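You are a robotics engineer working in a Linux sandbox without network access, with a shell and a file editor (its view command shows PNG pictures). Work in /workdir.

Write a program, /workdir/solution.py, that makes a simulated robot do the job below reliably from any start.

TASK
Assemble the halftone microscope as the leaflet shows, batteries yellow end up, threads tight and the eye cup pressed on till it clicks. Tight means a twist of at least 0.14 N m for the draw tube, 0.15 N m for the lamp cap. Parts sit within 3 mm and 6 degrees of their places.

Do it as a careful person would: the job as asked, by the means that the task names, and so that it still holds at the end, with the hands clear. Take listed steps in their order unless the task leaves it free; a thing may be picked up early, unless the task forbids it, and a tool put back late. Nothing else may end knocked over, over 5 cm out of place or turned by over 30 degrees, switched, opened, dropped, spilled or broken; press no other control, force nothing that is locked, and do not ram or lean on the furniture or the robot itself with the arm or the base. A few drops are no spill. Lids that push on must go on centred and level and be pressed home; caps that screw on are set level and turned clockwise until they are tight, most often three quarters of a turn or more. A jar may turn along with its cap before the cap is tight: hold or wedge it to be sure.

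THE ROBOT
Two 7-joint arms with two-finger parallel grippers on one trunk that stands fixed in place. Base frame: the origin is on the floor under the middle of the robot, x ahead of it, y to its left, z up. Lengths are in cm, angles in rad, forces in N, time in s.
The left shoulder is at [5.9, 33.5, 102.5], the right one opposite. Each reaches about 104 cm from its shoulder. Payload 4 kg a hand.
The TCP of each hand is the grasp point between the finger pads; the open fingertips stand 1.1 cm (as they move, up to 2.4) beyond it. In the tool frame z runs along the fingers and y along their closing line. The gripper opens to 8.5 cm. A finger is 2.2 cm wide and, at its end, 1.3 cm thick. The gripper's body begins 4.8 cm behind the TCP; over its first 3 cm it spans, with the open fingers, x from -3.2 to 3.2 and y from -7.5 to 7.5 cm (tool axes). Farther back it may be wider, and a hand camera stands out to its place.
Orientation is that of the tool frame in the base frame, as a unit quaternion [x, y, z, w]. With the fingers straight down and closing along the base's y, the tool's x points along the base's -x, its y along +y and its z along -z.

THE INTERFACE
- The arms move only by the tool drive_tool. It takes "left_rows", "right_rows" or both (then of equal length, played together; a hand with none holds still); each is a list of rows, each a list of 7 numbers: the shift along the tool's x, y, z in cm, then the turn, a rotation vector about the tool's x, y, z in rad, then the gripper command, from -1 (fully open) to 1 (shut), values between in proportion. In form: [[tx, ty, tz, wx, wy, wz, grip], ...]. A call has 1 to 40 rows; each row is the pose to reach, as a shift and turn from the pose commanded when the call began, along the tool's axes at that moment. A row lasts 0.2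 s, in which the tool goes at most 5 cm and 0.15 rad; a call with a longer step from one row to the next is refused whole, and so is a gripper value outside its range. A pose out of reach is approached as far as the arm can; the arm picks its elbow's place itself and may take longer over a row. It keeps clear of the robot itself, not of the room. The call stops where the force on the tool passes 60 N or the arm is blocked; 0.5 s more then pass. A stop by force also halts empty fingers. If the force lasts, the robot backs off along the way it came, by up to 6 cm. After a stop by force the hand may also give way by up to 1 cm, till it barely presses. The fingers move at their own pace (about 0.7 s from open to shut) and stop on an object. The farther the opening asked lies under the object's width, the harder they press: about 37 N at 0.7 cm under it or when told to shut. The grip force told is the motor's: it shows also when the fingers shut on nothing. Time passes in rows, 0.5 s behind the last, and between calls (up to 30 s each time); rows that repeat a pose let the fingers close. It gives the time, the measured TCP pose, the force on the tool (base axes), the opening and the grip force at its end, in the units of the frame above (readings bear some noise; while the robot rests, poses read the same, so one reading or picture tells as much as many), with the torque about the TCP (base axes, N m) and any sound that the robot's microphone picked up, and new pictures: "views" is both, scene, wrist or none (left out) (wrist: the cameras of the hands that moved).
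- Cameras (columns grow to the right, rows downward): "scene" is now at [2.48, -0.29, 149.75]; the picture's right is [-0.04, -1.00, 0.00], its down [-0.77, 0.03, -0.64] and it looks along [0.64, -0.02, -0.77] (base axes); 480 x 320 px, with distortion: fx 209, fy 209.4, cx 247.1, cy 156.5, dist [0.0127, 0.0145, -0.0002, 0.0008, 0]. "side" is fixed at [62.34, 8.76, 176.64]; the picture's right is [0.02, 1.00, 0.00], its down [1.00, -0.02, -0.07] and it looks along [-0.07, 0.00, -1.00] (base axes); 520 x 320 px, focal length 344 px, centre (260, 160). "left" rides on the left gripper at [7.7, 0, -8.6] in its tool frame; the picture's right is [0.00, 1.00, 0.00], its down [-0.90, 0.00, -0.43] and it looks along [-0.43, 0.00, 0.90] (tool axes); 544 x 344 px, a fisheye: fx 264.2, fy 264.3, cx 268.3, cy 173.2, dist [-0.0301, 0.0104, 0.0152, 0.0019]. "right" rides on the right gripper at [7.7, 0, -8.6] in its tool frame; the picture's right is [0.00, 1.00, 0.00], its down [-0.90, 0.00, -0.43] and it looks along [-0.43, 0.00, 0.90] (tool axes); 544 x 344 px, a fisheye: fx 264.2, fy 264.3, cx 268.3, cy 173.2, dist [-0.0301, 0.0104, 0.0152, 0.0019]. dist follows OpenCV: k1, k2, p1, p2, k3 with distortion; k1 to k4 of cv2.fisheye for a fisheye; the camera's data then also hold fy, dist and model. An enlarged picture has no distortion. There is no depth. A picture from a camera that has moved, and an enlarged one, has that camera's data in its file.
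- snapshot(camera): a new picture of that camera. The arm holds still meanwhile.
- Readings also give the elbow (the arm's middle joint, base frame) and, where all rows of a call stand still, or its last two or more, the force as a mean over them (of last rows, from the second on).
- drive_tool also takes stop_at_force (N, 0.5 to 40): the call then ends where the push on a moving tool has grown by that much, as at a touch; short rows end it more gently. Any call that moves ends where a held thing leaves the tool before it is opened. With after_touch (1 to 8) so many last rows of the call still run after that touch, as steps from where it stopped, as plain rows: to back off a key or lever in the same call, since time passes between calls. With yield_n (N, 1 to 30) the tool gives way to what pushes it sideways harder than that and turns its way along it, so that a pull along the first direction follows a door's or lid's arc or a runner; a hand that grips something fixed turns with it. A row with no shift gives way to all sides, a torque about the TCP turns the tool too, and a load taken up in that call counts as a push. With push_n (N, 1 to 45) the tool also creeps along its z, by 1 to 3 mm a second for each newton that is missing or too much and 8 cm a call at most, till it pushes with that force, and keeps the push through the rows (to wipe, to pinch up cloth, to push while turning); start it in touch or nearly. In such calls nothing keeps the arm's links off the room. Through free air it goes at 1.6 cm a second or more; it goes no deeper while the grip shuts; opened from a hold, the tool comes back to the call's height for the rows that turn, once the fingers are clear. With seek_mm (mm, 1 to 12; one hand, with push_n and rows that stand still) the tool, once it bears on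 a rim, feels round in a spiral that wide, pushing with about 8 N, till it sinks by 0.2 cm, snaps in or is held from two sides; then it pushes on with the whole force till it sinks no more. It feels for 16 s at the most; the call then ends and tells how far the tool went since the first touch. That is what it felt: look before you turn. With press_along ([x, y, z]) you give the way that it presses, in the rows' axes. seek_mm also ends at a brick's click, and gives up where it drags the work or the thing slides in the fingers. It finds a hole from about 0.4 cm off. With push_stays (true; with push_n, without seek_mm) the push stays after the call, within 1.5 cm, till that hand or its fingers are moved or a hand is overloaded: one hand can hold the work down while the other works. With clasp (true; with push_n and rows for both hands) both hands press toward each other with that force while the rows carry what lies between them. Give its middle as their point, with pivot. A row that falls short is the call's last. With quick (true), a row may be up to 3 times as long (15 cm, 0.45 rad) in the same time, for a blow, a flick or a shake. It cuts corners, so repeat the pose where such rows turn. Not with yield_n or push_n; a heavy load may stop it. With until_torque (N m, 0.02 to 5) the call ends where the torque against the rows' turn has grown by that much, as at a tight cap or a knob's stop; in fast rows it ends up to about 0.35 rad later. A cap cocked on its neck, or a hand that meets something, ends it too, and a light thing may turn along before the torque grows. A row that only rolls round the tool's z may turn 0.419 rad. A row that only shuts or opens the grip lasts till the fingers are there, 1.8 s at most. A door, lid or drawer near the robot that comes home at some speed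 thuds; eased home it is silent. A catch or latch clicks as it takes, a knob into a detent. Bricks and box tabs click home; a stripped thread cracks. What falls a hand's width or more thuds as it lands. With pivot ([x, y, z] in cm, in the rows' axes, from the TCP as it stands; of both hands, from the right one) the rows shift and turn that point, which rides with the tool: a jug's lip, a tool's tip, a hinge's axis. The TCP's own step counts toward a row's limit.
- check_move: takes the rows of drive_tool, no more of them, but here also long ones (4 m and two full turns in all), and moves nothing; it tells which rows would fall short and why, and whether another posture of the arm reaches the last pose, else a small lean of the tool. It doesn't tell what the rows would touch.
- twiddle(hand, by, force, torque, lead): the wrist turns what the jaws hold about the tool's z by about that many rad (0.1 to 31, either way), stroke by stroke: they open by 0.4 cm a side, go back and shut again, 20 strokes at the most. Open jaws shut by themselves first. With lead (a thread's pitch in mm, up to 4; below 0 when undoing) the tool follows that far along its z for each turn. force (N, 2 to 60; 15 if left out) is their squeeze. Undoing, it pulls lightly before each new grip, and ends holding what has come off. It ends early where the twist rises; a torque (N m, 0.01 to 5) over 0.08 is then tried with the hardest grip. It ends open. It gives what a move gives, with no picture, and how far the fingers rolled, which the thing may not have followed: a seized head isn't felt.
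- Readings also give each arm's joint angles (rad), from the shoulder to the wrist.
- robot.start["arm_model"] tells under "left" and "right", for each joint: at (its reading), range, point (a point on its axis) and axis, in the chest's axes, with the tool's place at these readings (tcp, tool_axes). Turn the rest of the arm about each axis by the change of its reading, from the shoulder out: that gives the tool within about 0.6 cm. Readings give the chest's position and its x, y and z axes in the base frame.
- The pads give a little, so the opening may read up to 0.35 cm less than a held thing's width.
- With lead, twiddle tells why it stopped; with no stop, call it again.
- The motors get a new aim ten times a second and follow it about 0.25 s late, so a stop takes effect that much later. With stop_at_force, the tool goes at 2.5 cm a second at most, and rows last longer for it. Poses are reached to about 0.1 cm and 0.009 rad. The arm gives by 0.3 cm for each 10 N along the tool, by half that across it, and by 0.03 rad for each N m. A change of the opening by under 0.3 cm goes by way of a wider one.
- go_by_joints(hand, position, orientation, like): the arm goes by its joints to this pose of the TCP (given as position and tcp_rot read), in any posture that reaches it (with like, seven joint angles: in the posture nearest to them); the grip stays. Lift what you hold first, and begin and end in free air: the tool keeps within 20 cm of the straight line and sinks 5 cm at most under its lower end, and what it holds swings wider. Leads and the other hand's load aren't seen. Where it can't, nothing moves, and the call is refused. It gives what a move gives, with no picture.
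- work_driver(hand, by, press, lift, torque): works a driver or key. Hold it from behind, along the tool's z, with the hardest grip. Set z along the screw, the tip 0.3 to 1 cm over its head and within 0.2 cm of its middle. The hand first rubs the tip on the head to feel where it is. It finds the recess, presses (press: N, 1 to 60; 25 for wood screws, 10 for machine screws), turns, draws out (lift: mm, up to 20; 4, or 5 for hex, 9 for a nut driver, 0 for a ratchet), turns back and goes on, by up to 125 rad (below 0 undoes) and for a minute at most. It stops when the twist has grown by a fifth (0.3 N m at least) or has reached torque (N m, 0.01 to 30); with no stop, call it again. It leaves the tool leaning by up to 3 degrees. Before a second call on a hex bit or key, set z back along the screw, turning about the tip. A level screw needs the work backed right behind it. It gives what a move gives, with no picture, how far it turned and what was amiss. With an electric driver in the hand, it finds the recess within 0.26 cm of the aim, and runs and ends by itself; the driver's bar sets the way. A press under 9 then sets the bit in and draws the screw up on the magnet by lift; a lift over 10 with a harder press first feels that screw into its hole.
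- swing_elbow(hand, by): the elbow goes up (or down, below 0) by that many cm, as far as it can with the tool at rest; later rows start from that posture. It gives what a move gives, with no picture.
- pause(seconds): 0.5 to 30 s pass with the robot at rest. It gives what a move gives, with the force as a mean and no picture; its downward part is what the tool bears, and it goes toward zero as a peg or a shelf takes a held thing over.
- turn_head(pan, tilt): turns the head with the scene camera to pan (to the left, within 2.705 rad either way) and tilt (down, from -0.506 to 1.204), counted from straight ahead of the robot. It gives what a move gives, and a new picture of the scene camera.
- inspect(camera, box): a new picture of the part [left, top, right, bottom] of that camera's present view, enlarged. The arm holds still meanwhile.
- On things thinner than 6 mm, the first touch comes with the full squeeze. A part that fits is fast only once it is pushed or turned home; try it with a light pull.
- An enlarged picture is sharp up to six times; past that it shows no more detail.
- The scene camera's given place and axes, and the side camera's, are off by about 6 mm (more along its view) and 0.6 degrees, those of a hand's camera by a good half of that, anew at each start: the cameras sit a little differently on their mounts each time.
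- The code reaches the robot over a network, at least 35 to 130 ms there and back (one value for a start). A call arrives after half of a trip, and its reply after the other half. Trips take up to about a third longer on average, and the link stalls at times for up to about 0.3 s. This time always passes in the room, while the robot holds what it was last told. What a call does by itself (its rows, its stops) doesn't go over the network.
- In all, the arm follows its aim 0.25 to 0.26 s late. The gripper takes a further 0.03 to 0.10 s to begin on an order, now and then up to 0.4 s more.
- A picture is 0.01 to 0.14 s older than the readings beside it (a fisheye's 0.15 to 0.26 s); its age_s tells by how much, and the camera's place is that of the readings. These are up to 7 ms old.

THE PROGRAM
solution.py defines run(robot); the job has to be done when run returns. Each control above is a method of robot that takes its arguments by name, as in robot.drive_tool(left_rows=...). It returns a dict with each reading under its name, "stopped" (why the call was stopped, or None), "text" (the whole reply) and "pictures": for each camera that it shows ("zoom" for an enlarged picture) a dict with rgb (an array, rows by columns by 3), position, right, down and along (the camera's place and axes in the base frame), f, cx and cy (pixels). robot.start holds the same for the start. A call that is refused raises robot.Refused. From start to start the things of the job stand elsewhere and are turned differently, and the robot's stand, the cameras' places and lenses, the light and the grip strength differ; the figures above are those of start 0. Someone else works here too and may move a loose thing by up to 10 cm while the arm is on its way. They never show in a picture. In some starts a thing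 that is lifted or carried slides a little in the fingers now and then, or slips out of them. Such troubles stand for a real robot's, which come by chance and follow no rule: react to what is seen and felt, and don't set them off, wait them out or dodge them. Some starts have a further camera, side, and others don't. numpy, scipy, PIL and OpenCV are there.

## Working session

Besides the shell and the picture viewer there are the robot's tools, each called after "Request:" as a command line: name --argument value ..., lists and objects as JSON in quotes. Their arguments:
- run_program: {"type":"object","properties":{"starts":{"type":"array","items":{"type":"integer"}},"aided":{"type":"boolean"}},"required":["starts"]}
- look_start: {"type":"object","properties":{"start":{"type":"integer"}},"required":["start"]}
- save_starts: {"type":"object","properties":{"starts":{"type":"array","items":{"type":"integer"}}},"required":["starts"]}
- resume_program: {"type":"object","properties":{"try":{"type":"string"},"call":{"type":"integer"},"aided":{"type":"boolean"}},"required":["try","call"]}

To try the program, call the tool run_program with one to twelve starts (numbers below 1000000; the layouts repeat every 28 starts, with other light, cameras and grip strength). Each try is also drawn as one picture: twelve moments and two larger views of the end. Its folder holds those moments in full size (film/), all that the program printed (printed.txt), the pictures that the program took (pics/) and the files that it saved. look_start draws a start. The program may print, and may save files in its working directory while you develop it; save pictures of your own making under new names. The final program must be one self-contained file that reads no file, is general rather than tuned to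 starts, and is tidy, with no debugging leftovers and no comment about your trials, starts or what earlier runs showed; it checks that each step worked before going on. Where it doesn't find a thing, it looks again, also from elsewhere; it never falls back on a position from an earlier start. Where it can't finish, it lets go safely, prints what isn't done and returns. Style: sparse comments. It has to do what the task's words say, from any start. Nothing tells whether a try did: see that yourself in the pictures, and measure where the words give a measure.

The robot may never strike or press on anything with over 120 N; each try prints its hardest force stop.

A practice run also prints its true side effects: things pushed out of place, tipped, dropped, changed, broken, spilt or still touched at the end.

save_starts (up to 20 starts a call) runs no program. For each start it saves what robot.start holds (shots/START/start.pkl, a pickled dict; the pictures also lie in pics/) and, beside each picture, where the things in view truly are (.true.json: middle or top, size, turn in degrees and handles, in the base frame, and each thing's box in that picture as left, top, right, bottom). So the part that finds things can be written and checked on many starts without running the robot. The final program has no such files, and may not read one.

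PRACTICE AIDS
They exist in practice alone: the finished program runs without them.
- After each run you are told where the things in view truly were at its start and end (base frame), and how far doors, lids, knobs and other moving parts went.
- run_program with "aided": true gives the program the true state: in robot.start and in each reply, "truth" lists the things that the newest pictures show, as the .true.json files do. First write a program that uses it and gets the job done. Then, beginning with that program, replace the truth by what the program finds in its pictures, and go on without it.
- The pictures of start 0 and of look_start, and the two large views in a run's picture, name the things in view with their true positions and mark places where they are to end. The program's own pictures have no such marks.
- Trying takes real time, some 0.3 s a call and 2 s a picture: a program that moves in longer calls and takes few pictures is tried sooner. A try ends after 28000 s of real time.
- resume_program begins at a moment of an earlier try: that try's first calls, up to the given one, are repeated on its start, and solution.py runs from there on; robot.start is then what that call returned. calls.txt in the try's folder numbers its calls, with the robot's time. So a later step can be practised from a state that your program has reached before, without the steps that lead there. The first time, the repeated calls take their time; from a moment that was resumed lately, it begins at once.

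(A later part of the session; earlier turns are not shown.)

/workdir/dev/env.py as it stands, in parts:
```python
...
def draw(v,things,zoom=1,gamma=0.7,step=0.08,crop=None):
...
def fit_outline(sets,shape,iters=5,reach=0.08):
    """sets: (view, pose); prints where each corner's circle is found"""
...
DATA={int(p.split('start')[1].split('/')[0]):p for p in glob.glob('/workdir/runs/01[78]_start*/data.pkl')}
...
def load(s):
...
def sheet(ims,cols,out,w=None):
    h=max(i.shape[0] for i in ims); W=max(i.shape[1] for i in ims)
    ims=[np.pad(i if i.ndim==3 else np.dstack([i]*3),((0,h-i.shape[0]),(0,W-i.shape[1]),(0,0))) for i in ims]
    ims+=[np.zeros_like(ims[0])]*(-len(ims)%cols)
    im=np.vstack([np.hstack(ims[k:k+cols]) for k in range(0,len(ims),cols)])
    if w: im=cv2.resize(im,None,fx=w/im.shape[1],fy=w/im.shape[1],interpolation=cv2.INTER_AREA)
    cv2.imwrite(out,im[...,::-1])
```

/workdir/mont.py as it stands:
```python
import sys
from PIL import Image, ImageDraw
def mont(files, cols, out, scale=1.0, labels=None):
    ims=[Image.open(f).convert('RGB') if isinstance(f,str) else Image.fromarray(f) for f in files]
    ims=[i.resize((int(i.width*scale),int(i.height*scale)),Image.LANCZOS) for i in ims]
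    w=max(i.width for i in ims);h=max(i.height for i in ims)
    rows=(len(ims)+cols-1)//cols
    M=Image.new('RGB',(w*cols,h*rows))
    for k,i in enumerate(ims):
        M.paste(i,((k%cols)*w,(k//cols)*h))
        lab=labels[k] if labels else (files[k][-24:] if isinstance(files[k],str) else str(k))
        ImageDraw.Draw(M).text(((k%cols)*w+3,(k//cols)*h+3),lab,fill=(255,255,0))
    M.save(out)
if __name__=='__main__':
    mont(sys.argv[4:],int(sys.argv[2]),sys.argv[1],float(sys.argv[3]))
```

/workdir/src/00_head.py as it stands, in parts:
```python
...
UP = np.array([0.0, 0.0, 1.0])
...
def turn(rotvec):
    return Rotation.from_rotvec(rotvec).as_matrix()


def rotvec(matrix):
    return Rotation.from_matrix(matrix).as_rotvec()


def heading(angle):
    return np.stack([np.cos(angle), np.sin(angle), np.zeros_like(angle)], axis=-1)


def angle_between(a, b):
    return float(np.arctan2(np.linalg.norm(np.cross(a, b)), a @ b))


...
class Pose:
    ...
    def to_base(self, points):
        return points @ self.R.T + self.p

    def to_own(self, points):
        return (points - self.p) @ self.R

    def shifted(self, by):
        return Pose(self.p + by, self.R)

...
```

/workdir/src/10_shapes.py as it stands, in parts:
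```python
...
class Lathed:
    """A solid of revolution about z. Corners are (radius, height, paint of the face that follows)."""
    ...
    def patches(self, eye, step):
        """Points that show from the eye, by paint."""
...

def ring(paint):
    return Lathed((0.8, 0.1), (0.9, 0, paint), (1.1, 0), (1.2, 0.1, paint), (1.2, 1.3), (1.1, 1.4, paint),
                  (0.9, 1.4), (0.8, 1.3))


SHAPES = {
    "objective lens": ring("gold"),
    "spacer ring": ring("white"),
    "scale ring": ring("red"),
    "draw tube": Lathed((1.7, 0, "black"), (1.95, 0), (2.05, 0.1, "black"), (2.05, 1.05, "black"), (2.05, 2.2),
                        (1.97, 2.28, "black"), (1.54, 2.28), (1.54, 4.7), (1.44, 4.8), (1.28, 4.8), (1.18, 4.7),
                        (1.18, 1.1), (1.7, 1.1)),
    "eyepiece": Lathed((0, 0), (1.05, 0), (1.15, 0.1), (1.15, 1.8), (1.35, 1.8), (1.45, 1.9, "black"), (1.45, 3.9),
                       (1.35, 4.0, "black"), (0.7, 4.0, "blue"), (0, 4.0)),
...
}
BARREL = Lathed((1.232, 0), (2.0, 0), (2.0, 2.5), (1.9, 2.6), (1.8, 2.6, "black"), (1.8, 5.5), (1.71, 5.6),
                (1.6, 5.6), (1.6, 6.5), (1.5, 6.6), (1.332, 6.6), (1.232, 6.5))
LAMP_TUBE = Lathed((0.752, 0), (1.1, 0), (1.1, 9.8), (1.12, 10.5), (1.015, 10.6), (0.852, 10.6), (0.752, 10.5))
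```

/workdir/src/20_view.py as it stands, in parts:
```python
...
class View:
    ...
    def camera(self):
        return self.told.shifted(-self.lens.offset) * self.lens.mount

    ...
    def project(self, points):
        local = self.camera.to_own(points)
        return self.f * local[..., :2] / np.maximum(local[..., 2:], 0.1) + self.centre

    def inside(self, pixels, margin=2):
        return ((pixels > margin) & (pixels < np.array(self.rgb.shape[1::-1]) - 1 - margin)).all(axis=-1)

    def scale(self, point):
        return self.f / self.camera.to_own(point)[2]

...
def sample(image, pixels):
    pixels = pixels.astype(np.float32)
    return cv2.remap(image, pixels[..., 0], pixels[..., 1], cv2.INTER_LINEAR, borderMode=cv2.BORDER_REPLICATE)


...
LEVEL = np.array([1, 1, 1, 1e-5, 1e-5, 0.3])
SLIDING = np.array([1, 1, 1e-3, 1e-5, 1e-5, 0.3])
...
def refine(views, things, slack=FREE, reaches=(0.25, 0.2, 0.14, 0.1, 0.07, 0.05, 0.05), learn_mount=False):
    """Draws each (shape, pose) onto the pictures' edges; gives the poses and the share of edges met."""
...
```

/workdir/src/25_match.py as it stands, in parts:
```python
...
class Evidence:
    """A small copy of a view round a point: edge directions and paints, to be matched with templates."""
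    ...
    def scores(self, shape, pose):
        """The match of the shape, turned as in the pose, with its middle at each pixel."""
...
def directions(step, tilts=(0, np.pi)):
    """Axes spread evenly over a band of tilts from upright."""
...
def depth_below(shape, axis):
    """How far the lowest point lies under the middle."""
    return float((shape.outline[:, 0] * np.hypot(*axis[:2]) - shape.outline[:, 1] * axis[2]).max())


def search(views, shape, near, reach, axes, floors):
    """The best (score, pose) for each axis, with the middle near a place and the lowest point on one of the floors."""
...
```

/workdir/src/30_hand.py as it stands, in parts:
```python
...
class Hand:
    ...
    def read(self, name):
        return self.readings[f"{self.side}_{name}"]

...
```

View /workdir/v/a.png

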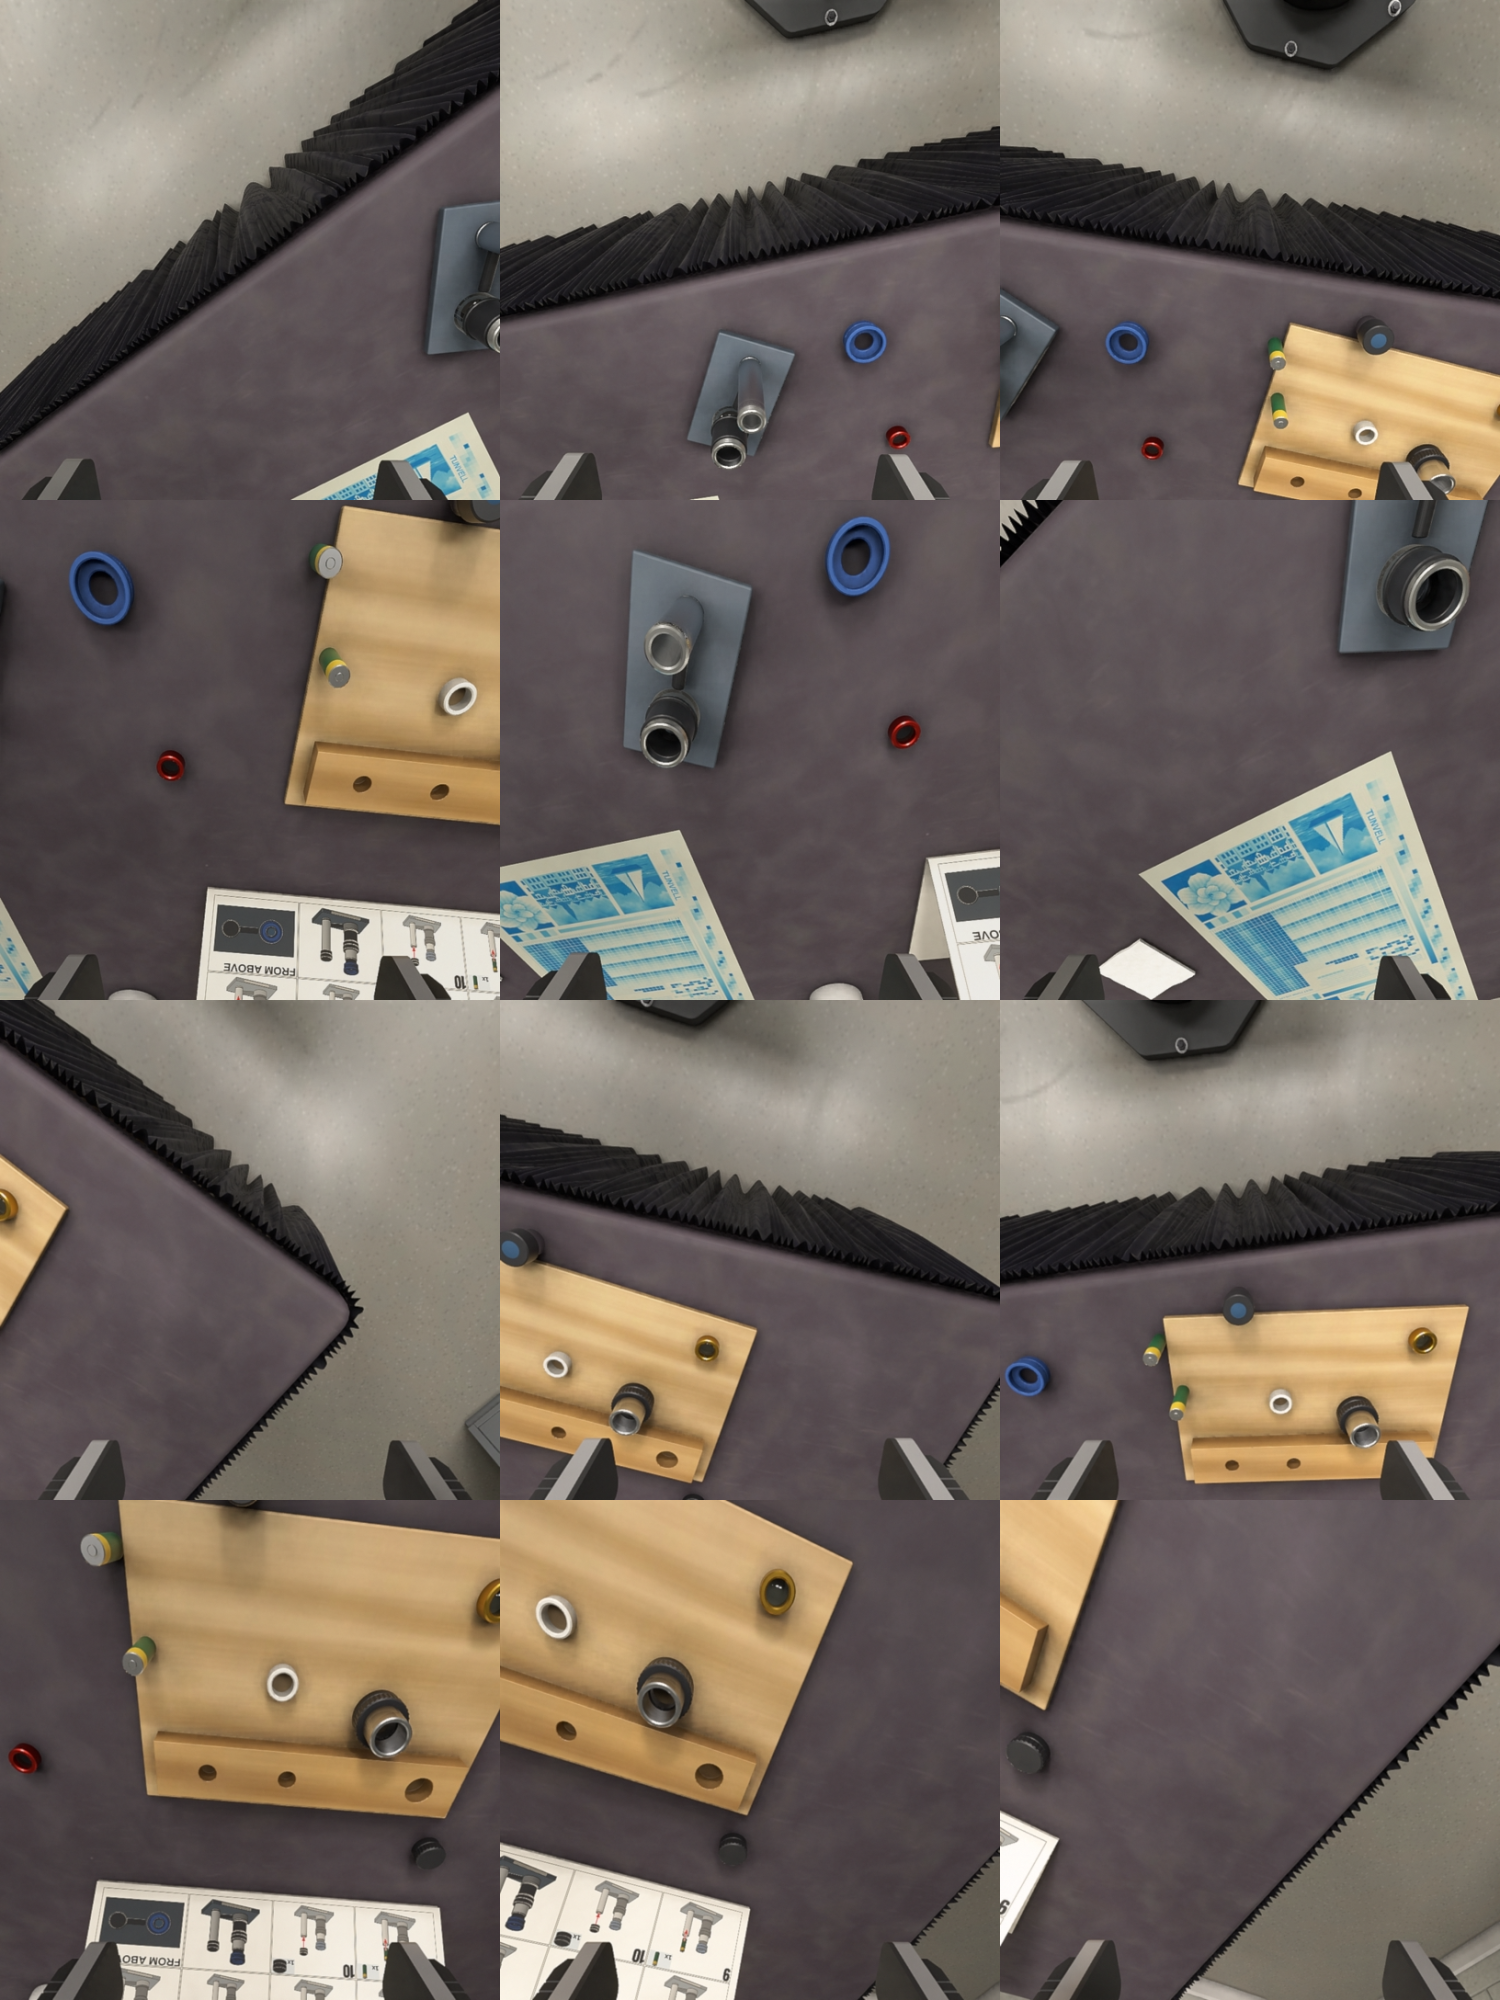

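```bash
cd /workdir && cat > dev/a1.py <<'E'
exec(open('/workdir/dev/env.py').read())
import multiprocessing as mp
def one(s):
    cv2.setNumThreads(1)
    V,T,L=load(s); out=dict(things=[],s=s)
    for l in L.values(): l.table_colour=np.zeros(3)
    st=[t for t in T if t['name']=='microscope stand'][0]; c=st['centre']; d=heading(np.radians(st['yaw']))
    things=[(BARREL,Pose(np.r_[(c-2.8*d)[:2],78.3])),(LAMP_TUBE,Pose(np.r_[(c+4.2*d)[:2],80.3]))]
    vs=[v for v in V if v.tag=='microscope stand']; lens=L['right']; px=[]
    for v in vs:
        for sh,po in things:
            e=Evidence(v,po.p,8,14); sc=e.scores(sh,po); m=e.side//2; sc=sc[m-12:m+13,m-12:m+13]
            k=np.unravel_index(sc.argmax(),sc.shape); px.append(v.project(po.p)+(np.array(k[::-1])-12)/e.zoom)
    def f(x):
        lens.mount=Pose(x[:3],turn(x[3:6]))
        return np.r_[np.concatenate([(v.project(po.p+x[6:9])-px[2*i+j])/2 for i,v in enumerate(vs) for j,(sh,po) in enumerate(things)]),x[:3]/0.3,x[3:6]/0.006,x[6:]/0.3]
    x=least_squares(f,np.zeros(9),loss='soft_l1').x; f(x)
    po,q=refine(vs,[(sh,p.shifted(x[6:9])) for sh,p in things],LEVEL,learn_mount=True)
    print(s,len(vs),'stand',po[0].p-things[0][1].p,po[1].p-things[1][1].p,'%.3f'%np.linalg.norm((po[0].p-po[1].p)[:2]),q,lens.mount.p,1000*rotvec(lens.mount.R),flush=True)
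    out['stand']=[(p.p,p.R) for p in po]; out['mount']=(lens.mount.p,lens.mount.R)
    for t in T:
        if t['name'] in SHAPES:
            vs=[v for v in V if v.tag.endswith(t['name']) and np.linalg.norm(v.P-t['centre'])<0.5]
            if len(vs)<2: print(s,'no views',t['name']); continue
            sh=SHAPES[t['name']]; tilt=np.radians(t['tilt'])
            hits=search(vs,sh,t['centre'],0.8,directions(0.2,(tilt,tilt)),t['centre'][2]-depth_below(sh,np.array([np.sin(tilt),0,np.cos(tilt)]))+np.arange(-0.6,0.7,0.15))
            po,q=refine(vs,[(sh,hits[0][1])])
            out['things'].append(dict(name=t['name'],p=po[0].p,R=po[0].R,true=t['centre'],tilt=tilt,side=vs[0].side,score=hits[0][0],met=q[0]))
    return out
if __name__=='__main__':
    with mp.Pool(2) as p: R=p.map(one,sorted(DATA))
    pickle.dump({r['s']:r for r in R},open('/workdir/dev/fits.pkl','wb'))
    for n in SHAPES:
        for side in ('right','left'):
            A=[t for r in R for t in r['things'] if t['name']==n and t['side']==side]
            if A:
                E=np.array([t['p']-t['true'] for t in A]); print(n.ljust(15),side.ljust(5),len(A),E.mean(0),E.std(0),'tilt err %.3f'%max(abs(angle_between(t['R'][:,2],UP)-t['tilt']) for t in A),'score %.2f %.2f met %.2f %.2f'%(min(t['score'] for t in A),np.mean([t['score'] for t in A]),min(t['met'] for t in A),np.mean([t['met'] for t in A])))
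E
time OMP_NUM_THREADS=1 python3 dev/a1.py
```

```text
0 6 stand [-0.037 -0.039  0.037] [-0.012  0.004  0.006] 7.015 [0.591 0.521] [-0.232  0.078  0.108] [-4.588 -0.246 -1.032]
2 6 stand [-0.018  0.025 -0.001] [-0.028  0.027  0.004] 7.000 [0.588 0.55 ] [-0.066 -0.132 -0.088] [ 2.922 -0.935  1.822]
3 6 stand [ 0.065  0.059 -0.001] [ 0.05   0.062 -0.014] 6.995 [0.598 0.567] [-0.09  -0.035 -0.45 ] [ 0.157  0.655 -0.673]
1 6 stand [ 0.032  0.017 -0.192] [ 0.023  0.018 -0.154] 7.002 [0.552 0.526] [ 0.08   0.279 -0.176] [ 0.02  -0.896  4.145]
5 6 stand [-0.05   0.004 -0.021] [-0.061 -0.03  -0.046] 6.998 [0.59  0.625] [-0.216  0.022  0.003] [ 0.001 -3.637 -2.514]
8 6 stand [0.099 0.022 0.056] [0.091 0.066 0.022] 7.004 [0.641 0.64 ] [ 0.142  0.22  -0.198] [ 6.568 -7.661 -1.747]
7 6 stand [0.021 0.074 0.009] [0.049 0.05  0.031] 6.987 [0.638 0.577] [ 0.256 -0.145 -0.284] [ 0.118  1.698 -0.694]
9 6 stand [ 0.008 -0.034 -0.046] [ 0.005 -0.028 -0.058] 7.001 [0.654 0.63 ] [ 0.063 -0.293  0.197] [ 7.679  1.103 -1.279]
11 6 stand [ 0.025 -0.055  0.032] [ 0.036 -0.051  0.037] 6.989 [0.593 0.626] [-0.317 -0.227  0.308] [0.625 2.328 2.417]
14 6 stand [ 0.027  0.057 -0.084] [ 0.035  0.023 -0.087] 7.000 [0.625 0.571] [-0.301  0.017  0.706] [-1.994 -3.495  4.776]
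13 6 stand [-0.02   0.032 -0.064] [-0.009  0.032 -0.058] 6.997 [0.633 0.607] [-0.124 -0.101  0.306] [-0.963  6.128  4.717]
15 6 stand [-0.081 -0.023  0.034] [-0.072 -0.034  0.007] 7.004 [0.63  0.591] [-0.09  -0.084 -0.885] [-2.374 -0.971  0.366]
16 6 stand [-0.026 -0.021  0.023] [-0.044 -0.02   0.02 ] 7.000 [0.657 0.606] [-0.199 -0.213 -0.4  ] [-3.598 -5.502  3.263]
19 6 stand [ 0.047 -0.027 -0.035] [ 0.035 -0.038 -0.056] 7.005 [0.615 0.603] [ 0.218 -0.205 -0.111] [ 2.352  1.287 -2.133]
18 6 stand [-0.012  0.026 -0.02 ] [-0.005  0.004 -0.033] 7.005 [0.611 0.553] [-0.248  0.01  -0.015] [-3.777  2.368  1.308]
32 6 stand [-0.013  0.001 -0.018] [-0.01   0.005 -0.04 ] 7.006 [0.559 0.515] [ 0.063 -0.134 -0.844] [ 1.426 -1.597 -0.285]
objective lens  right 4 [0.012 0.006 0.002] [0.038 0.034 0.043] tilt err 0.014 score 0.78 0.81 met 0.69 0.71
objective lens  left  12 [ 0.032 -0.002  0.034] [0.089 0.151 0.444] tilt err 0.155 score 0.67 0.76 met 0.32 0.53
spacer ring     right 12 [-0.009  0.014  0.012] [0.031 0.031 0.034] tilt err 0.031 score 0.81 0.84 met 0.58 0.62
spacer ring     left  4 [-0.038  0.06  -0.013] [0.089 0.1   0.296] tilt err 0.053 score 0.66 0.75 met 0.38 0.45
scale ring      right 8 [ 0.004 -0.001 -0.005] [0.036 0.025 0.035] tilt err 0.012 score 0.80 0.85 met 0.73 0.78
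scale ring      left  8 [0.099 0.002 0.138] [0.15  0.148 0.239] tilt err 0.157 score 0.64 0.78 met 0.32 0.49
draw tube       right 4 [ 0.018  0.005 -0.115] [0.019 0.037 0.053] tilt err 0.034 score 0.71 0.72 met 0.43 0.59
draw tube       left  12 [-0.016  0.029  0.028] [0.139 0.171 0.343] tilt err 0.040 score 0.54 0.67 met 0.31 0.45
eyepiece        right 4 [ 0.02  -0.018 -0.003] [0.01  0.011 0.037] tilt err 0.014 score 0.43 0.60 met 0.55 0.59
eyepiece        left  12 [0.055 0.002 0.019] [0.096 0.178 0.316] tilt err 0.090 score 0.37 0.64 met 0.28 0.40
eye cup         right 8 [0.021 0.004 0.009] [0.052 0.03  0.037] tilt err 0.020 score 0.78 0.83 met 0.56 0.62
eye cup         left  8 [ 0.113 -0.062  0.152] [0.178 0.147 0.364] tilt err 0.061 score 0.61 0.80 met 0.28 0.40
battery         right 13 [ 0.006 -0.001 -0.01 ] [0.04  0.031 0.072] tilt err 0.006 score 0.62 0.66 met 0.62 0.76
battery         left  19 [ 0.05  -0.032 -0.044] [0.128 0.167 0.411] tilt err 0.039 score 0.50 0.64 met 0.38 0.55
lamp cap        right 8 [ 0.002 -0.005  0.036] [0.036 0.031 0.041] tilt err 0.030 score 0.60 0.64 met 0.49 0.59
lamp cap        left  8 [-0.035  0.081 -0.104] [0.096 0.154 0.352] tilt err 0.066 score 0.50 0.64 met 0.31 0.45
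real	0m30.107s
user	0m51.349s
sys	0m6.379s
```

```bash
cd /workdir && cat > dev/a2.py <<'E'
exec(open('/workdir/dev/env.py').read())
import multiprocessing as mp
F=pickle.load(open('/workdir/dev/fits.pkl','rb'))
def one(s):
    cv2.setNumThreads(1)
    V,T,L=load(s); r=F[s]; L['right'].mount=Pose(*r['mount']); lens=L['left']
    A=[t for t in r['things'] if t['side']=='left']
    views=lambda t:[v for v in V if v.tag.endswith(t['name']) and np.linalg.norm(v.P-t['true'])<0.5]
    px=[]
    for t in A:
        for v in views(t):
            po,q=refine([v],[(SHAPES[t['name']],Pose(t['p'],t['R']))],np.array([1,1,1,.02,.02,.3])); px.append((v,t['true'],v.project(po[0].p)))
    def f(x):
        lens.mount=Pose(x[:3],turn(x[3:6]))
        return np.r_[np.concatenate([(v.project(P)-u)/v.scale(P)/0.04 for v,P,u in px]),x[:3]/0.3,x[3:6]/0.006]
    x=least_squares(f,np.zeros(6),loss='soft_l1').x; print(s,x,np.abs(f(x)).max(),flush=True)
    r['lmount']=(lens.mount.p,lens.mount.R)
    for t in A:
        sh=SHAPES[t['name']]; tilt=t['tilt']
        hits=search(views(t),sh,t['true'],0.4,directions(0.15,(tilt,tilt)),t['true'][2]-depth_below(sh,np.array([np.sin(tilt),0,np.cos(tilt)]))+np.arange(-0.1,0.11,0.1))
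        po,q=refine(views(t),[(sh,hits[0][1])]); t.update(p=po[0].p,R=po[0].R,score=hits[0][0],met=q[0])
    return r
if __name__=='__main__':
    for_=sorted(DATA)
    _load=load
    def load(s):
        V,T,L=_load(s)
        for l in L.values(): l.table_colour=np.zeros(3)
        return V,T,L
    with mp.Pool(2) as p: R=p.map(one,for_)
    pickle.dump({r['s']:r for r in R},open('/workdir/dev/fits2.pkl','wb'))
    for n in SHAPES:
        A=[t for r in R for t in r['things'] if t['name']==n]
        E=np.array([t['p']-t['true'] for t in A]); print(n.ljust(15),len(A),E.mean(0),E.std(0),'tilt err %.3f'%max(abs(angle_between(t['R'][:,2],UP)-t['tilt']) for t in A),'score %.2f %.2f met %.2f %.2f'%(min(t['score'] for t in A),np.mean([t['score'] for t in A]),min(t['met'] for t in A),np.mean([t['met'] for t in A])))
E
time OMP_NUM_THREADS=1 python3 dev/a2.py | tail -8
cat >> dev/env.py <<'E'
def loadc(s):
    """calibrated views, and the things with their fitted poses"""
    V,T,L=load(s); r=pickle.load(open('/workdir/dev/fits2.pkl','rb'))[s]
    L['right'].mount=Pose(*r['mount']); L['left'].mount=Pose(*r['lmount'])
    for t in r['things']:
        t['pose']=Pose(t['p'],t['R']); t['views']=[v for v in V if v.tag.endswith(t['name']) and np.linalg.norm(v.P-t['true'])<0.5]
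    return V,T,L,r
E
python3 - <<'E'
exec(open('dev/env.py').read())
ims=[]
for s,n in ((8,'eyepiece'),(13,'eyepiece'),(14,'eyepiece'),(18,'battery'),(0,'draw tube'),(9,'draw tube')):
    V,T,L,r=loadc(s); t=max([t for t in r['things'] if t['name']==n],key=lambda t:t['tilt'])
    for v in t['views']: ims.append(draw(v,[(SHAPES[n],t['pose'])],step=0.25,zoom=1.5,crop=230))
sheet(ims,4,'v/a.png')
E
```

```text
objective lens  16 [ 0.013  0.009 -0.025] [0.04  0.036 0.081] tilt err 0.078 score 0.76 0.81 met 0.51 0.70
spacer ring     16 [-0.006  0.025 -0.002] [0.033 0.035 0.042] tilt err 0.037 score 0.74 0.83 met 0.49 0.61
scale ring      16 [ 0.013  0.006 -0.031] [0.039 0.028 0.058] tilt err 0.042 score 0.80 0.84 met 0.56 0.72
draw tube       16 [ 0.02   0.01  -0.046] [0.065 0.042 0.101] tilt err 0.058 score 0.57 0.69 met 0.43 0.57
eyepiece        16 [ 0.014  0.009 -0.05 ] [0.036 0.038 0.089] tilt err 0.050 score 0.38 0.64 met 0.37 0.53
eye cup         16 [ 0.021  0.02  -0.024] [0.049 0.038 0.098] tilt err 0.073 score 0.70 0.83 met 0.47 0.59
battery         32 [ 0.013 -0.002 -0.008] [0.037 0.029 0.067] tilt err 0.016 score 0.59 0.66 met 0.60 0.73
lamp cap        16 [0.01  0.01  0.039] [0.046 0.04  0.092] tilt err 0.052 score 0.55 0.66 met 0.43 0.56
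real	0m21.952s
user	0m34.535s
sys	0m5.458s
```

View /workdir/v/a.png

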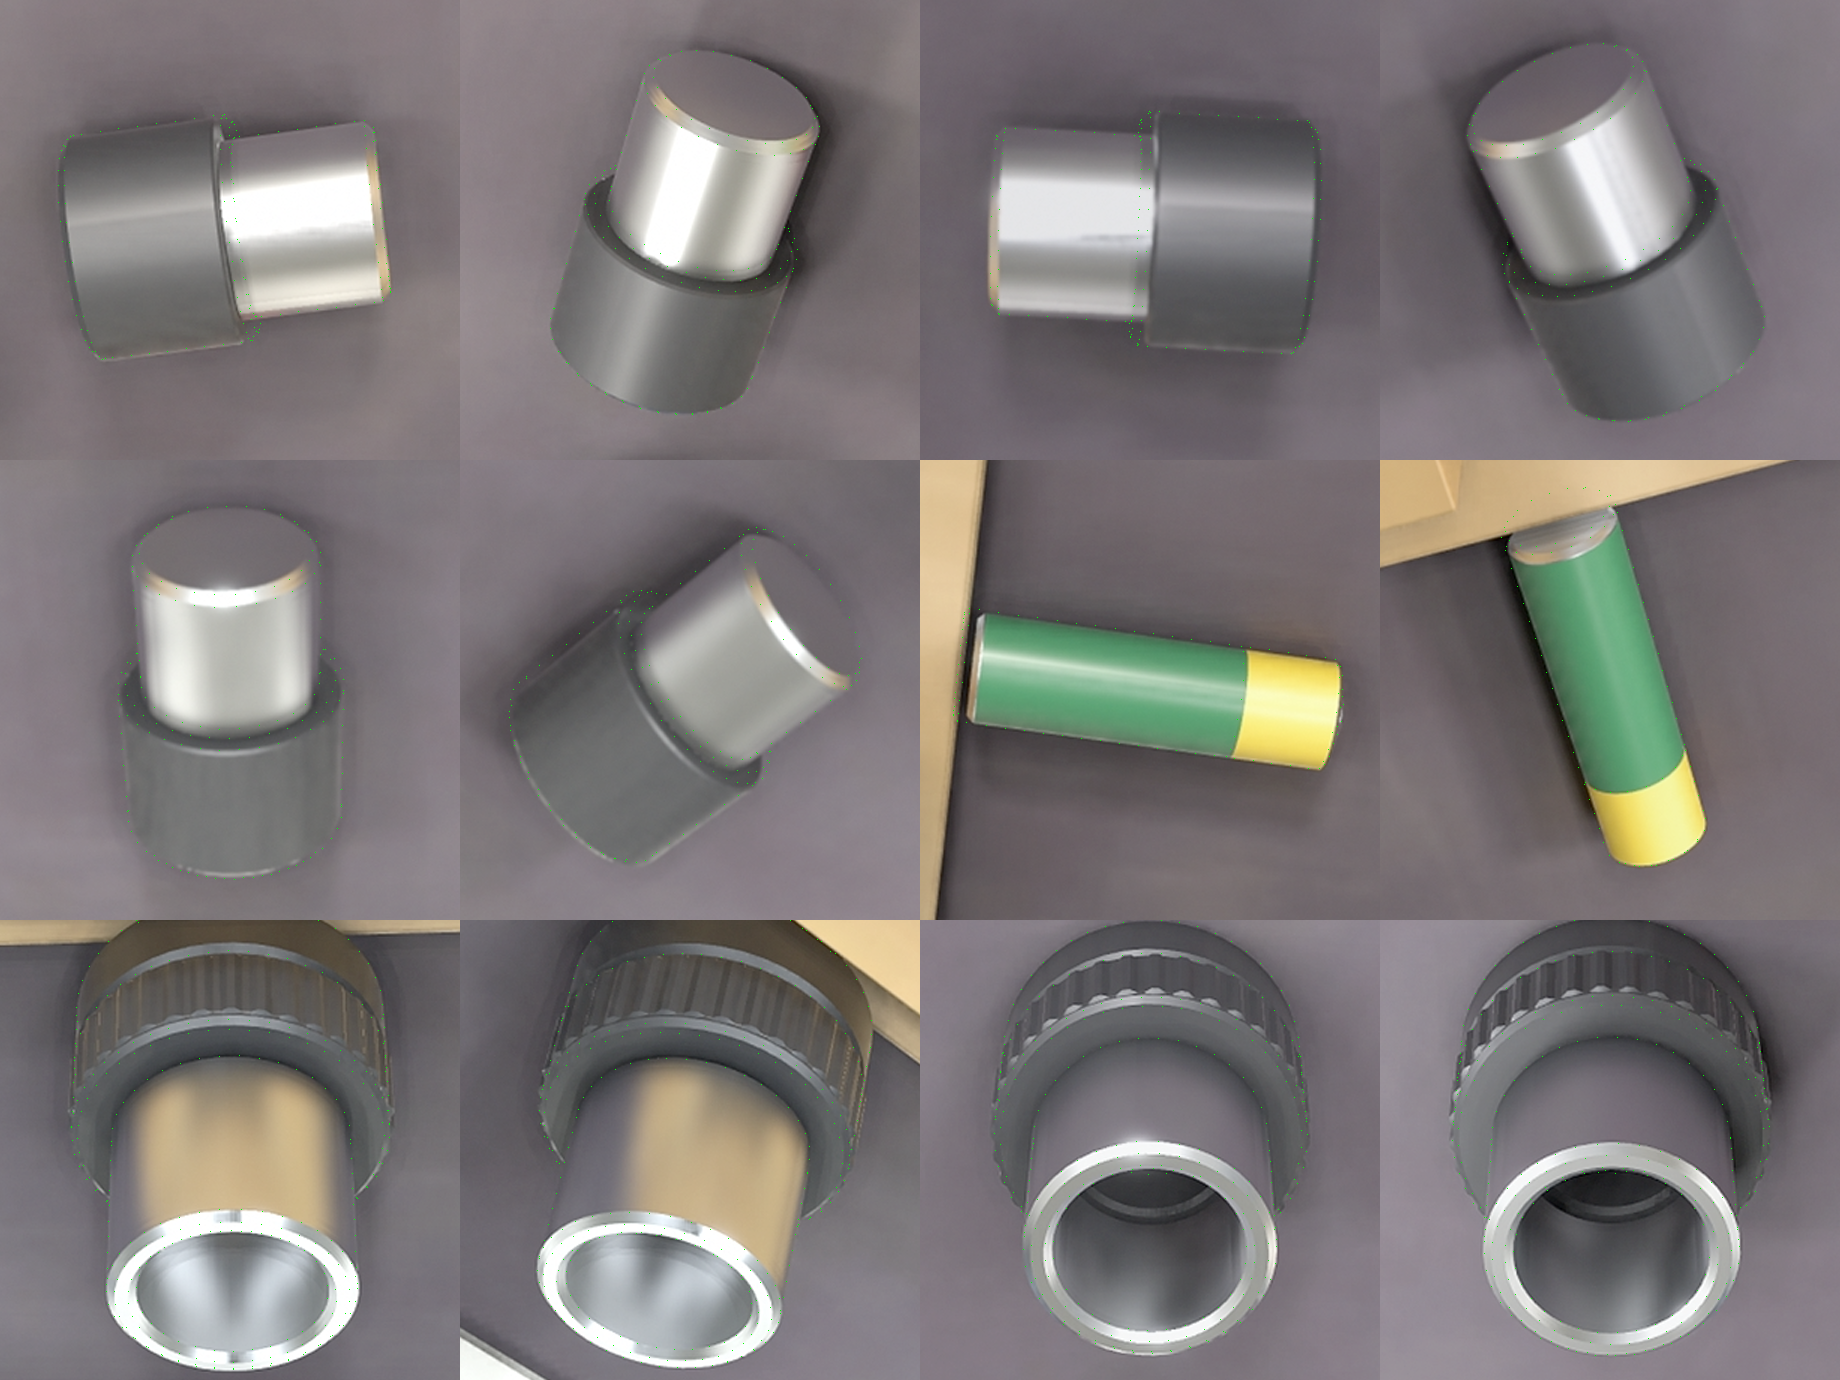

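```bash
cd /workdir && python3 - <<'E'
s=open('src/10_shapes.py').read()
s=s.replace('(1.15, 1.8), (1.35, 1.8), (1.45, 1.9, "black")','(1.15, 2.0), (1.35, 2.0), (1.45, 2.1, "black")')
s=s.replace('''Lathed((1.7, 0, "black"), (1.95, 0), (2.05, 0.1, "black"), (2.05, 1.05, "black"), (2.05, 2.2),
                        (1.97, 2.28, "black"), (1.54, 2.28),''','''Lathed((1.7, 0, "black"), (1.87, 0), (1.97, 0.1, "black"), (1.97, 1.0), (2.05, 1.1, "black"),
                        (2.05, 2.1), (1.9, 2.2, "black"), (1.54, 2.2),''')
open('src/10_shapes.py','w').write(s)
E
cat > dev/a3.py <<'E'
exec(open('/workdir/dev/env.py').read())
sets={n:[] for n in SHAPES}
for s in sorted(DATA):
    V,T,L,r=loadc(s)
    for t in r['things']:
        sh=SHAPES[t['name']]
        if t['tilt']==0:
            fl=74 if t['true'][2]-sh.height/2<74.4 else 74.9
            po,q=refine(t['views'],[(sh,Pose(np.r_[t['p'][:2],fl+sh.height/2]))],SLIDING,reaches=(0.1,0.07,0.05))
        elif t['tilt']>1.5: po,q=refine(t['views'],[(sh,t['pose'])])
        else: continue
        if t['side']=='right' or t['name'] in ('draw tube','eyepiece') :
            for v in t['views']: v.log=None
            sets[t['name']]+=[(v,po[0]) for v in t['views']]
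for n in sys.argv[1:]:
    print(n,len(sets[n])); fit_outline(sets[n],SHAPES[n])
E
time python3 dev/a3.py "draw tube" eyepiece "lamp cap" "eye cup" battery "scale ring" "spacer ring" "objective lens"
```

```text
draw tube 24
  1.700 0.000 -> 1.700 0.008  n 34 met 0.43
  1.870 0.000 -> 1.903 -0.021  n 19 met 0.49
  1.970 0.100 -> 1.982 0.086  n 1377 met 0.27
  1.970 1.000 -> 2.064 1.098  n 507 met 0.45
  2.050 1.100 -> 2.044 1.048  n 1431 met 0.40
  2.050 2.100 -> 2.051 2.106  n 2004 met 0.30
  1.900 2.200 -> 1.939 2.247  n 1919 met 0.21
  1.540 2.200 -> 1.511 2.190  n 1444 met 0.29
  1.540 4.700 -> 1.533 4.667  n 2880 met 0.37
  1.440 4.800 -> 1.441 4.792  n 2880 met 0.35
  1.280 4.800 -> 1.278 4.805  n 2880 met 0.34
  1.180 4.700 -> 1.182 4.682  n 2880 met 0.35
  1.180 1.100 -> 1.163 1.055  n 277 met 0.20
eyepiece 32
  1.050 0.000 -> 1.033 -0.003  n 716 met 0.48
  1.150 0.100 -> 1.133 0.123  n 2161 met 0.32
  1.150 2.000 -> 1.140 1.987  n 391 met 0.50
  1.350 2.000 -> 1.413 1.999  n 549 met 0.47
  1.450 2.100 -> 1.435 2.038  n 2089 met 0.38
  1.450 3.900 -> 1.442 3.891  n 3505 met 0.40
  1.350 4.000 -> 1.349 4.003  n 3405 met 0.36
  0.700 4.000 -> 0.697 3.992  n 3120 met 0.50
lamp cap 14
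  1.420 0.000 -> 1.451 -0.014  n 18 met 0.69
  1.500 0.080 -> 1.496 0.059  n 844 met 0.55
  1.500 0.980 -> 1.503 0.949  n 832 met 0.42
  1.520 1.950 -> 1.518 1.945  n 1680 met 0.31
  1.410 2.050 -> 1.402 2.096  n 1680 met 0.38
eye cup 12
  1.500 0.100 -> 1.466 0.077  n 15 met 0.77
  1.870 0.100 -> 1.840 0.065  n 659 met 0.61
  1.870 0.700 -> 1.878 0.741  n 612 met 0.58
  1.870 0.900 -> 1.915 0.998  n 548 met 0.52
  1.970 1.300 -> 1.946 1.185  n 720 met 0.29
  1.970 1.900 -> 1.946 1.891  n 1440 met 0.60
  1.870 2.000 -> 1.876 2.001  n 1440 met 0.43
  1.710 2.000 -> 1.677 1.992  n 1440 met 0.46
  1.610 1.900 -> 1.610 1.873  n 1440 met 0.59
  1.610 1.200 -> 1.641 1.092  n 712 met 0.38
  1.060 1.200 -> 1.014 1.224  n 1440 met 0.38
  0.960 1.100 -> 0.947 1.100  n 1440 met 0.65
  0.960 0.800 -> 0.958 0.846  n 744 met 0.63
battery 26
  0.710 0.060 -> 0.709 0.053  n 1521 met 0.54
  0.710 3.580 -> 0.715 3.585  n 1522 met 0.63
  0.710 4.820 -> 0.708 4.816  n 3120 met 0.52
  0.650 4.880 -> 0.650 4.902  n 3120 met 0.45
  0.260 4.880 -> 0.263 4.940  n 1827 met 0.49
  0.260 5.000 -> 0.268 4.978  n 3120 met 0.41
scale ring 14
  0.800 0.100 -> 0.797 0.100  n 627 met 0.52
  0.900 0.000 -> 0.882 -0.001  n 26 met 0.52
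  1.100 0.000 -> 1.126 -0.018  n 4 met 0.96
  1.200 0.100 -> 1.194 0.090  n 865 met 0.72
  1.200 1.300 -> 1.194 1.283  n 1680 met 0.75
  1.100 1.400 -> 1.105 1.418  n 1680 met 0.55
  0.900 1.400 -> 0.888 1.424  n 1680 met 0.49
  0.800 1.300 -> 0.798 1.288  n 1680 met 0.72
spacer ring 24
  0.800 0.100 -> 0.848 0.083  n 1094 met 0.70
  1.200 0.100 -> 1.199 0.088  n 1479 met 0.76
  1.200 1.300 -> 1.201 1.282  n 2880 met 0.69
  1.100 1.400 -> 1.114 1.421  n 2880 met 0.31
  0.900 1.400 -> 0.845 1.289  n 2880 met 0.71
  0.800 1.300 -> 0.844 1.286  n 2880 met 0.73
objective lens 8
  0.800 0.100 -> 0.826 0.112  n 359 met 0.20
  0.900 0.000 -> 0.890 -0.008  n 13 met 0.59
  1.200 0.100 -> 1.193 0.089  n 492 met 0.54
  1.200 1.300 -> 1.194 1.277  n 960 met 0.64
  1.100 1.400 -> 1.098 1.412  n 960 met 0.53
  0.900 1.400 -> 0.893 1.418  n 960 met 0.45
  0.800 1.300 -> 0.795 1.291  n 960 met 0.64
real	0m35.897s
user	0m29.359s
sys	0m6.632s
```

```bash
cd /workdir && python3 - <<'E'
s=open('src/10_shapes.py').read()
a=s.index('def ring(paint)'); b=s.index('BARREL =')
s=s[:a]+'''def ring(paint, bore):
    return Lathed((bore, 0.1), (bore + 0.1, 0, paint), (1.1, 0), (1.195, 0.1, paint), (1.195, 1.3), (1.1, 1.4, paint),
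                  (bore + 0.1, 1.4), (bore, 1.3))


SHAPES = {
    "objective lens": ring("gold", 0.8),
    "spacer ring": ring("white", 0.85),
    "scale ring": ring("red", 0.8),
    "draw tube": Lathed((1.7, 0, "black"), (1.9, 0), (1.98, 0.08, "black"), (1.98, 0.98), (2.05, 1.06, "black"),
                        (2.05, 2.1), (1.94, 2.22, "black"), (1.53, 2.22), (1.53, 4.68), (1.44, 4.8), (1.28, 4.8),
                        (1.18, 4.69), (1.18, 1.06), (1.7, 1.06)),
    "eyepiece": Lathed((0, 0), (1.04, 0), (1.14, 0.11), (1.14, 2.0), (1.44, 2.0, "black"), (1.44, 3.9),
                       (1.35, 4.0, "black"), (0.7, 4.0, "glass"), (0, 4.0)),
    "eye cup": Lathed((1.47, 0.08), (1.55, 0, "blue"), (1.77, 0), (1.85, 0.08, "blue"), (1.87, 0.74), (1.77, 0.85),
                      (1.91, 1.0), (1.95, 1.2, "blue"), (1.95, 1.9), (1.87, 2.0, "blue"), (1.68, 2.0),
                      (1.61, 1.88, "blue"), (1.61, 1.15, "blue"), (1.03, 1.2), (0.95, 1.1), (0.95, 0.85, "blue"),
                      (1.47, 0.85, "blue")),
    "battery": Lathed((0, 0), (0.65, 0), (0.71, 0.06, "green"), (0.71, 3.58, "yellow"), (0.71, 4.82), (0.65, 4.9),
                      (0.26, 4.92), (0.26, 5.0), (0, 5.0)),
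    "lamp cap": Lathed((1.2, 0, "black"), (1.44, 0), (1.5, 0.06, "black"), (1.5, 0.95, "black"), (1.52, 1.95),
                       (1.4, 2.1, "black"), (0, 2.1), (0, 1.2, "black"), (1.2, 1.2)),
}
'''+s[b:]
open('src/10_shapes.py','w').write(s)
E
cat > dev/a4.py <<'E'
exec(open('/workdir/dev/env.py').read())
R={}
def chroma(v,P):
    px=v.project(P); px=px[v.inside(px)]
    if not len(px): return np.zeros((0,3))
    l=sample(cv2.GaussianBlur(v.log,(0,0),1),px[None])[0]; return np.c_[l[:,0]-l[:,1],l[:,2]-l[:,1],l[:,1]]
for s in sorted(DATA):
    V,T,L,r=loadc(s)
    bd=[t for t in T if 'board' in t['name']][0]; B=Pose(np.r_[bd['centre'][:2],74.9],turn(UP*np.radians(bd['yaw'])))
    st=[t for t in T if 'stand' in t['name']][0]; S=Pose(np.r_[st['centre'][:2],75],turn(UP*np.radians(st['yaw'])))
    g=np.stack(np.meshgrid(np.arange(51,80,.5),np.arange(-45,45,.5),[74.]),-1).reshape(-1,3)
    g=g[(np.abs(B.to_own(g))[:,:2]>[17,12.5]).any(1)&(np.abs(S.to_own(g))[:,:2]>[10,8]).any(1)]
    for t in r['things']: g=g[np.linalg.norm((g-t['p'])[:,:2],axis=1)>3.5]
    w=B.to_base(np.stack(np.meshgrid(np.arange(-14,14,.5),np.arange(-9,9,.5),[0.]),-1).reshape(-1,3))
    pl=S.to_base(np.stack(np.meshgrid(np.arange(-6,6,.5),[-3.5,-3,3,3.5],[0.]),-1).reshape(-1,3))
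    for side in L:
        sv=[v for v in V if v.side==side and v.tag=='survey']
        ref=np.median(np.concatenate([chroma(v,g) for v in sv]),axis=0); R.setdefault('ref',[]).append(ref[None])
        for v in V:
            if v.side!=side: continue
            c=chroma(v,g)
            lv=np.median(c[:,2]) if len(c)>40 else np.nan
            def add(k,c):
                if len(c): R.setdefault(k,[]).append(np.c_[c[:,:2]-ref[:2],c[:,2]-lv,c[:,2]][::max(1,len(c)//60)])
            add('cloth',c); add('wood',chroma(v,w)); add('plate',chroma(v,pl))
            for t in r['things']:
                if v in t['views']:
                    for paint,P in SHAPES[t['name']].patches(t['pose'].to_own(v.camera.p),0.15).items(): add(paint+(' '+t['name'] if paint=='black' else ''),chroma(v,t['pose'].to_base(P)))
ref=np.concatenate(R.pop('ref')); print('ref',ref.min(0),ref.mean(0),ref.max(0))
for k,A in R.items():
    M=np.array([np.median(a,0) for a in A if len(a)>10]); A=np.concatenate(A)
    print(k.ljust(16),*[np.nanpercentile(A[:,j],[5,25,50,75,95]).round(2) for j in range(4)])
    print('   per view    ',*[np.nanpercentile(M[:,j],[2,50,98]).round(2) for j in range(4)])
pickle.dump(R,open('/workdir/dev/colours.pkl','wb'))
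E
python3 dev/a4.py 2>&1 | grep -v -i warn
```

```text
ref [0.038 0.013 4.394] [0.086 0.068 4.531] [0.126 0.107 4.688]
cloth            [-0.02 -0.01  0.    0.01  0.02] [-0.03 -0.01  0.    0.01  0.02] [-0.13 -0.04  0.    0.04  0.11] [4.29 4.47 4.56 4.64 4.79]
   per view     [-0.01  0.    0.01] [-0.01  0.    0.01] [-0.02  0.    0.02] [4.26 4.57 4.78]
wood             [0.02 0.07 0.09 0.12 0.18] [-0.54 -0.45 -0.39 -0.36 -0.33] [-0.01  0.58  0.69  0.77  0.86] [4.49 5.02 5.17 5.28 5.42]
   per view     [0.05 0.09 0.16] [-0.51 -0.39 -0.35] [0.36 0.7  0.8 ] [4.9  5.18 5.4 ]
red              [0.52 1.05 1.2  1.33 1.39] [-0.54 -0.36 -0.29 -0.12 -0.05] [-1.53 -1.33 -1.15 -1.01 -0.57] [3.04 3.3  3.47 3.71 4.4 ]
   per view     [0.84 1.21 1.29] [-0.49 -0.16 -0.11] [-1.31 -1.13 -0.64] [3.21 3.5  4.36]
black draw tube  [-0.1  -0.09 -0.06 -0.01  0.09] [-0.32 -0.12 -0.05 -0.03 -0.02] [-0.94 -0.68 -0.53 -0.38 -0.1 ] [3.68 3.92 4.07 4.21 4.53]
   per view     [-0.09 -0.05  0.06] [-0.26 -0.05 -0.03] [-0.81 -0.56 -0.29] [3.85 4.03 4.22]
black eyepiece   [-0.1  -0.09 -0.08 -0.04  0.04] [-0.24 -0.08 -0.05 -0.04 -0.02] [-0.68 -0.44 -0.27 -0.2   0.03] [3.86 4.11 4.27 4.37 4.58]
   per view     [-0.09 -0.08 -0.02] [-0.12 -0.05 -0.04] [-0.35 -0.27 -0.18] [4.04 4.29 4.48]
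glass            [-0.45 -0.44 -0.43 -0.42 -0.31] [0.13 0.18 0.2  0.2  0.21] [0.09 0.16 0.2  0.24 0.29] [4.49 4.64 4.72 4.8  4.88]
   per view     [-0.45 -0.43 -0.41] [0.18 0.2  0.21] [0.12 0.19 0.25] [4.49 4.72 4.87]
gold             [0.08 0.17 0.2  0.27 0.33] [-1.31 -1.15 -1.06 -0.81 -0.36] [-0.61 -0.43 -0.02  0.11  0.32] [3.95 4.27 4.57 4.72 5.22]
   per view     [0.09 0.2  0.32] [-1.25 -1.03 -0.54] [-0.45 -0.33  0.22] [4.03 4.41 5.17]
green            [-0.79 -0.73 -0.56 -0.42 -0.25] [-0.53 -0.5  -0.48 -0.45 -0.39] [-0.32 -0.01  0.16  0.28  0.43] [4.25 4.54 4.69 4.82 4.98]
   per view     [-0.78 -0.63 -0.35] [-0.52 -0.47 -0.41] [-0.21  0.15  0.45] [4.29 4.68 4.99]
yellow           [-0.09  0.    0.05  0.08  0.12] [-1.2  -1.16 -1.08 -0.95 -0.73] [0.41 0.69 0.85 0.92 1.  ] [4.95 5.21 5.35 5.46 5.57]
   per view     [-0.08  0.06  0.1 ] [-1.19 -1.12 -0.86] [0.62 0.85 0.99] [5.06 5.33 5.58]
white            [-0.1  -0.08 -0.07 -0.06 -0.03] [-0.14 -0.11 -0.1  -0.08 -0.05] [0.18 0.66 0.84 0.95 1.02] [4.79 5.24 5.43 5.57 5.58]
   per view     [-0.08 -0.07 -0.04] [-0.14 -0.1  -0.08] [0.45 0.77 0.91] [5.12 5.38 5.57]
plate            [-0.18 -0.17 -0.16 -0.15 -0.08] [-0.07  0.01  0.02  0.03  0.04] [-0.34  0.09  0.22  0.31  0.42] [4.23 4.66 4.81 4.93 5.09]
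   per view     [-0.18 -0.16 -0.14] [0.   0.02 0.03] [0.06 0.22 0.4 ] [4.51 4.82 5.09]
black lamp cap   [-0.1  -0.09 -0.08 -0.05  0.03] [-0.21 -0.06 -0.05 -0.04 -0.02] [-0.94 -0.57 -0.28 -0.22 -0.12] [3.69 4.05 4.24 4.37 4.76]
   per view     [-0.09 -0.08 -0.07] [-0.07 -0.05 -0.03] [-0.34 -0.26 -0.15] [4.08 4.29 4.8 ]
blue             [-0.51 -0.48 -0.45 -0.42 -0.3 ] [0.32 0.41 0.42 0.44 0.47] [-0.76 -0.34 -0.13  0.08  0.24] [3.81 4.23 4.44 4.66 4.87]
   per view     [-0.47 -0.45 -0.41] [0.4  0.42 0.44] [-0.35 -0.13 -0.05] [4.25 4.42 4.61]
```

```bash
cd /workdir && python3 - <<'E'
exec(open('dev/env.py').read())
ims=[]
V,T,L,r=loadc(19)
bd=[t for t in T if 'board' in t['name']][0]; print(bd)
st=[t for t in T if 'stand' in t['name']][0]; print(st)
B=Pose(np.r_[bd['centre'][:2],0],turn(UP*np.radians(bd['yaw'])))
S=[v for v in V if v.tag=='survey']
for v,z in ((S[9],77.1),(S[9],74.9),(S[10],77.1),(S[8],77.1)):
    g=np.stack(np.meshgrid(np.arange(-17,17,.04),np.arange(-12,12,.04),[z]),-1)[:,:,0]
    im=sample(v.rgb,v.project(B.to_base(g)))
    for k in range(-17,17): cv2.line(im,((k+17)*25,0),((k+17)*25,10 if k%5 else 600),(255,0,0),1)
    for k in range(-12,12): cv2.line(im,(0,(k+12)*25),(10 if k%5 else 850,(k+12)*25),(255,0,0),1)
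    ims.append(im)
sheet(ims,2,'v/a.png')
E
```

```text
{'name': 'microscope parts board', 'centre': array([69. , 15.6, 75.5]), 'size': [30.0, 21.0, 3.1], 'yaw': -93.0, 'tilt': 0, 'foot_top_z': [74.0, 77.1]}
{'name': 'microscope stand', 'centre': array([ 66.6, -27.6,  79.8]), 'size': [13.6, 8.0, 11.6], 'yaw': 152.0, 'tilt': 0, 'foot_top_z': [74.0, 85.6]}
```

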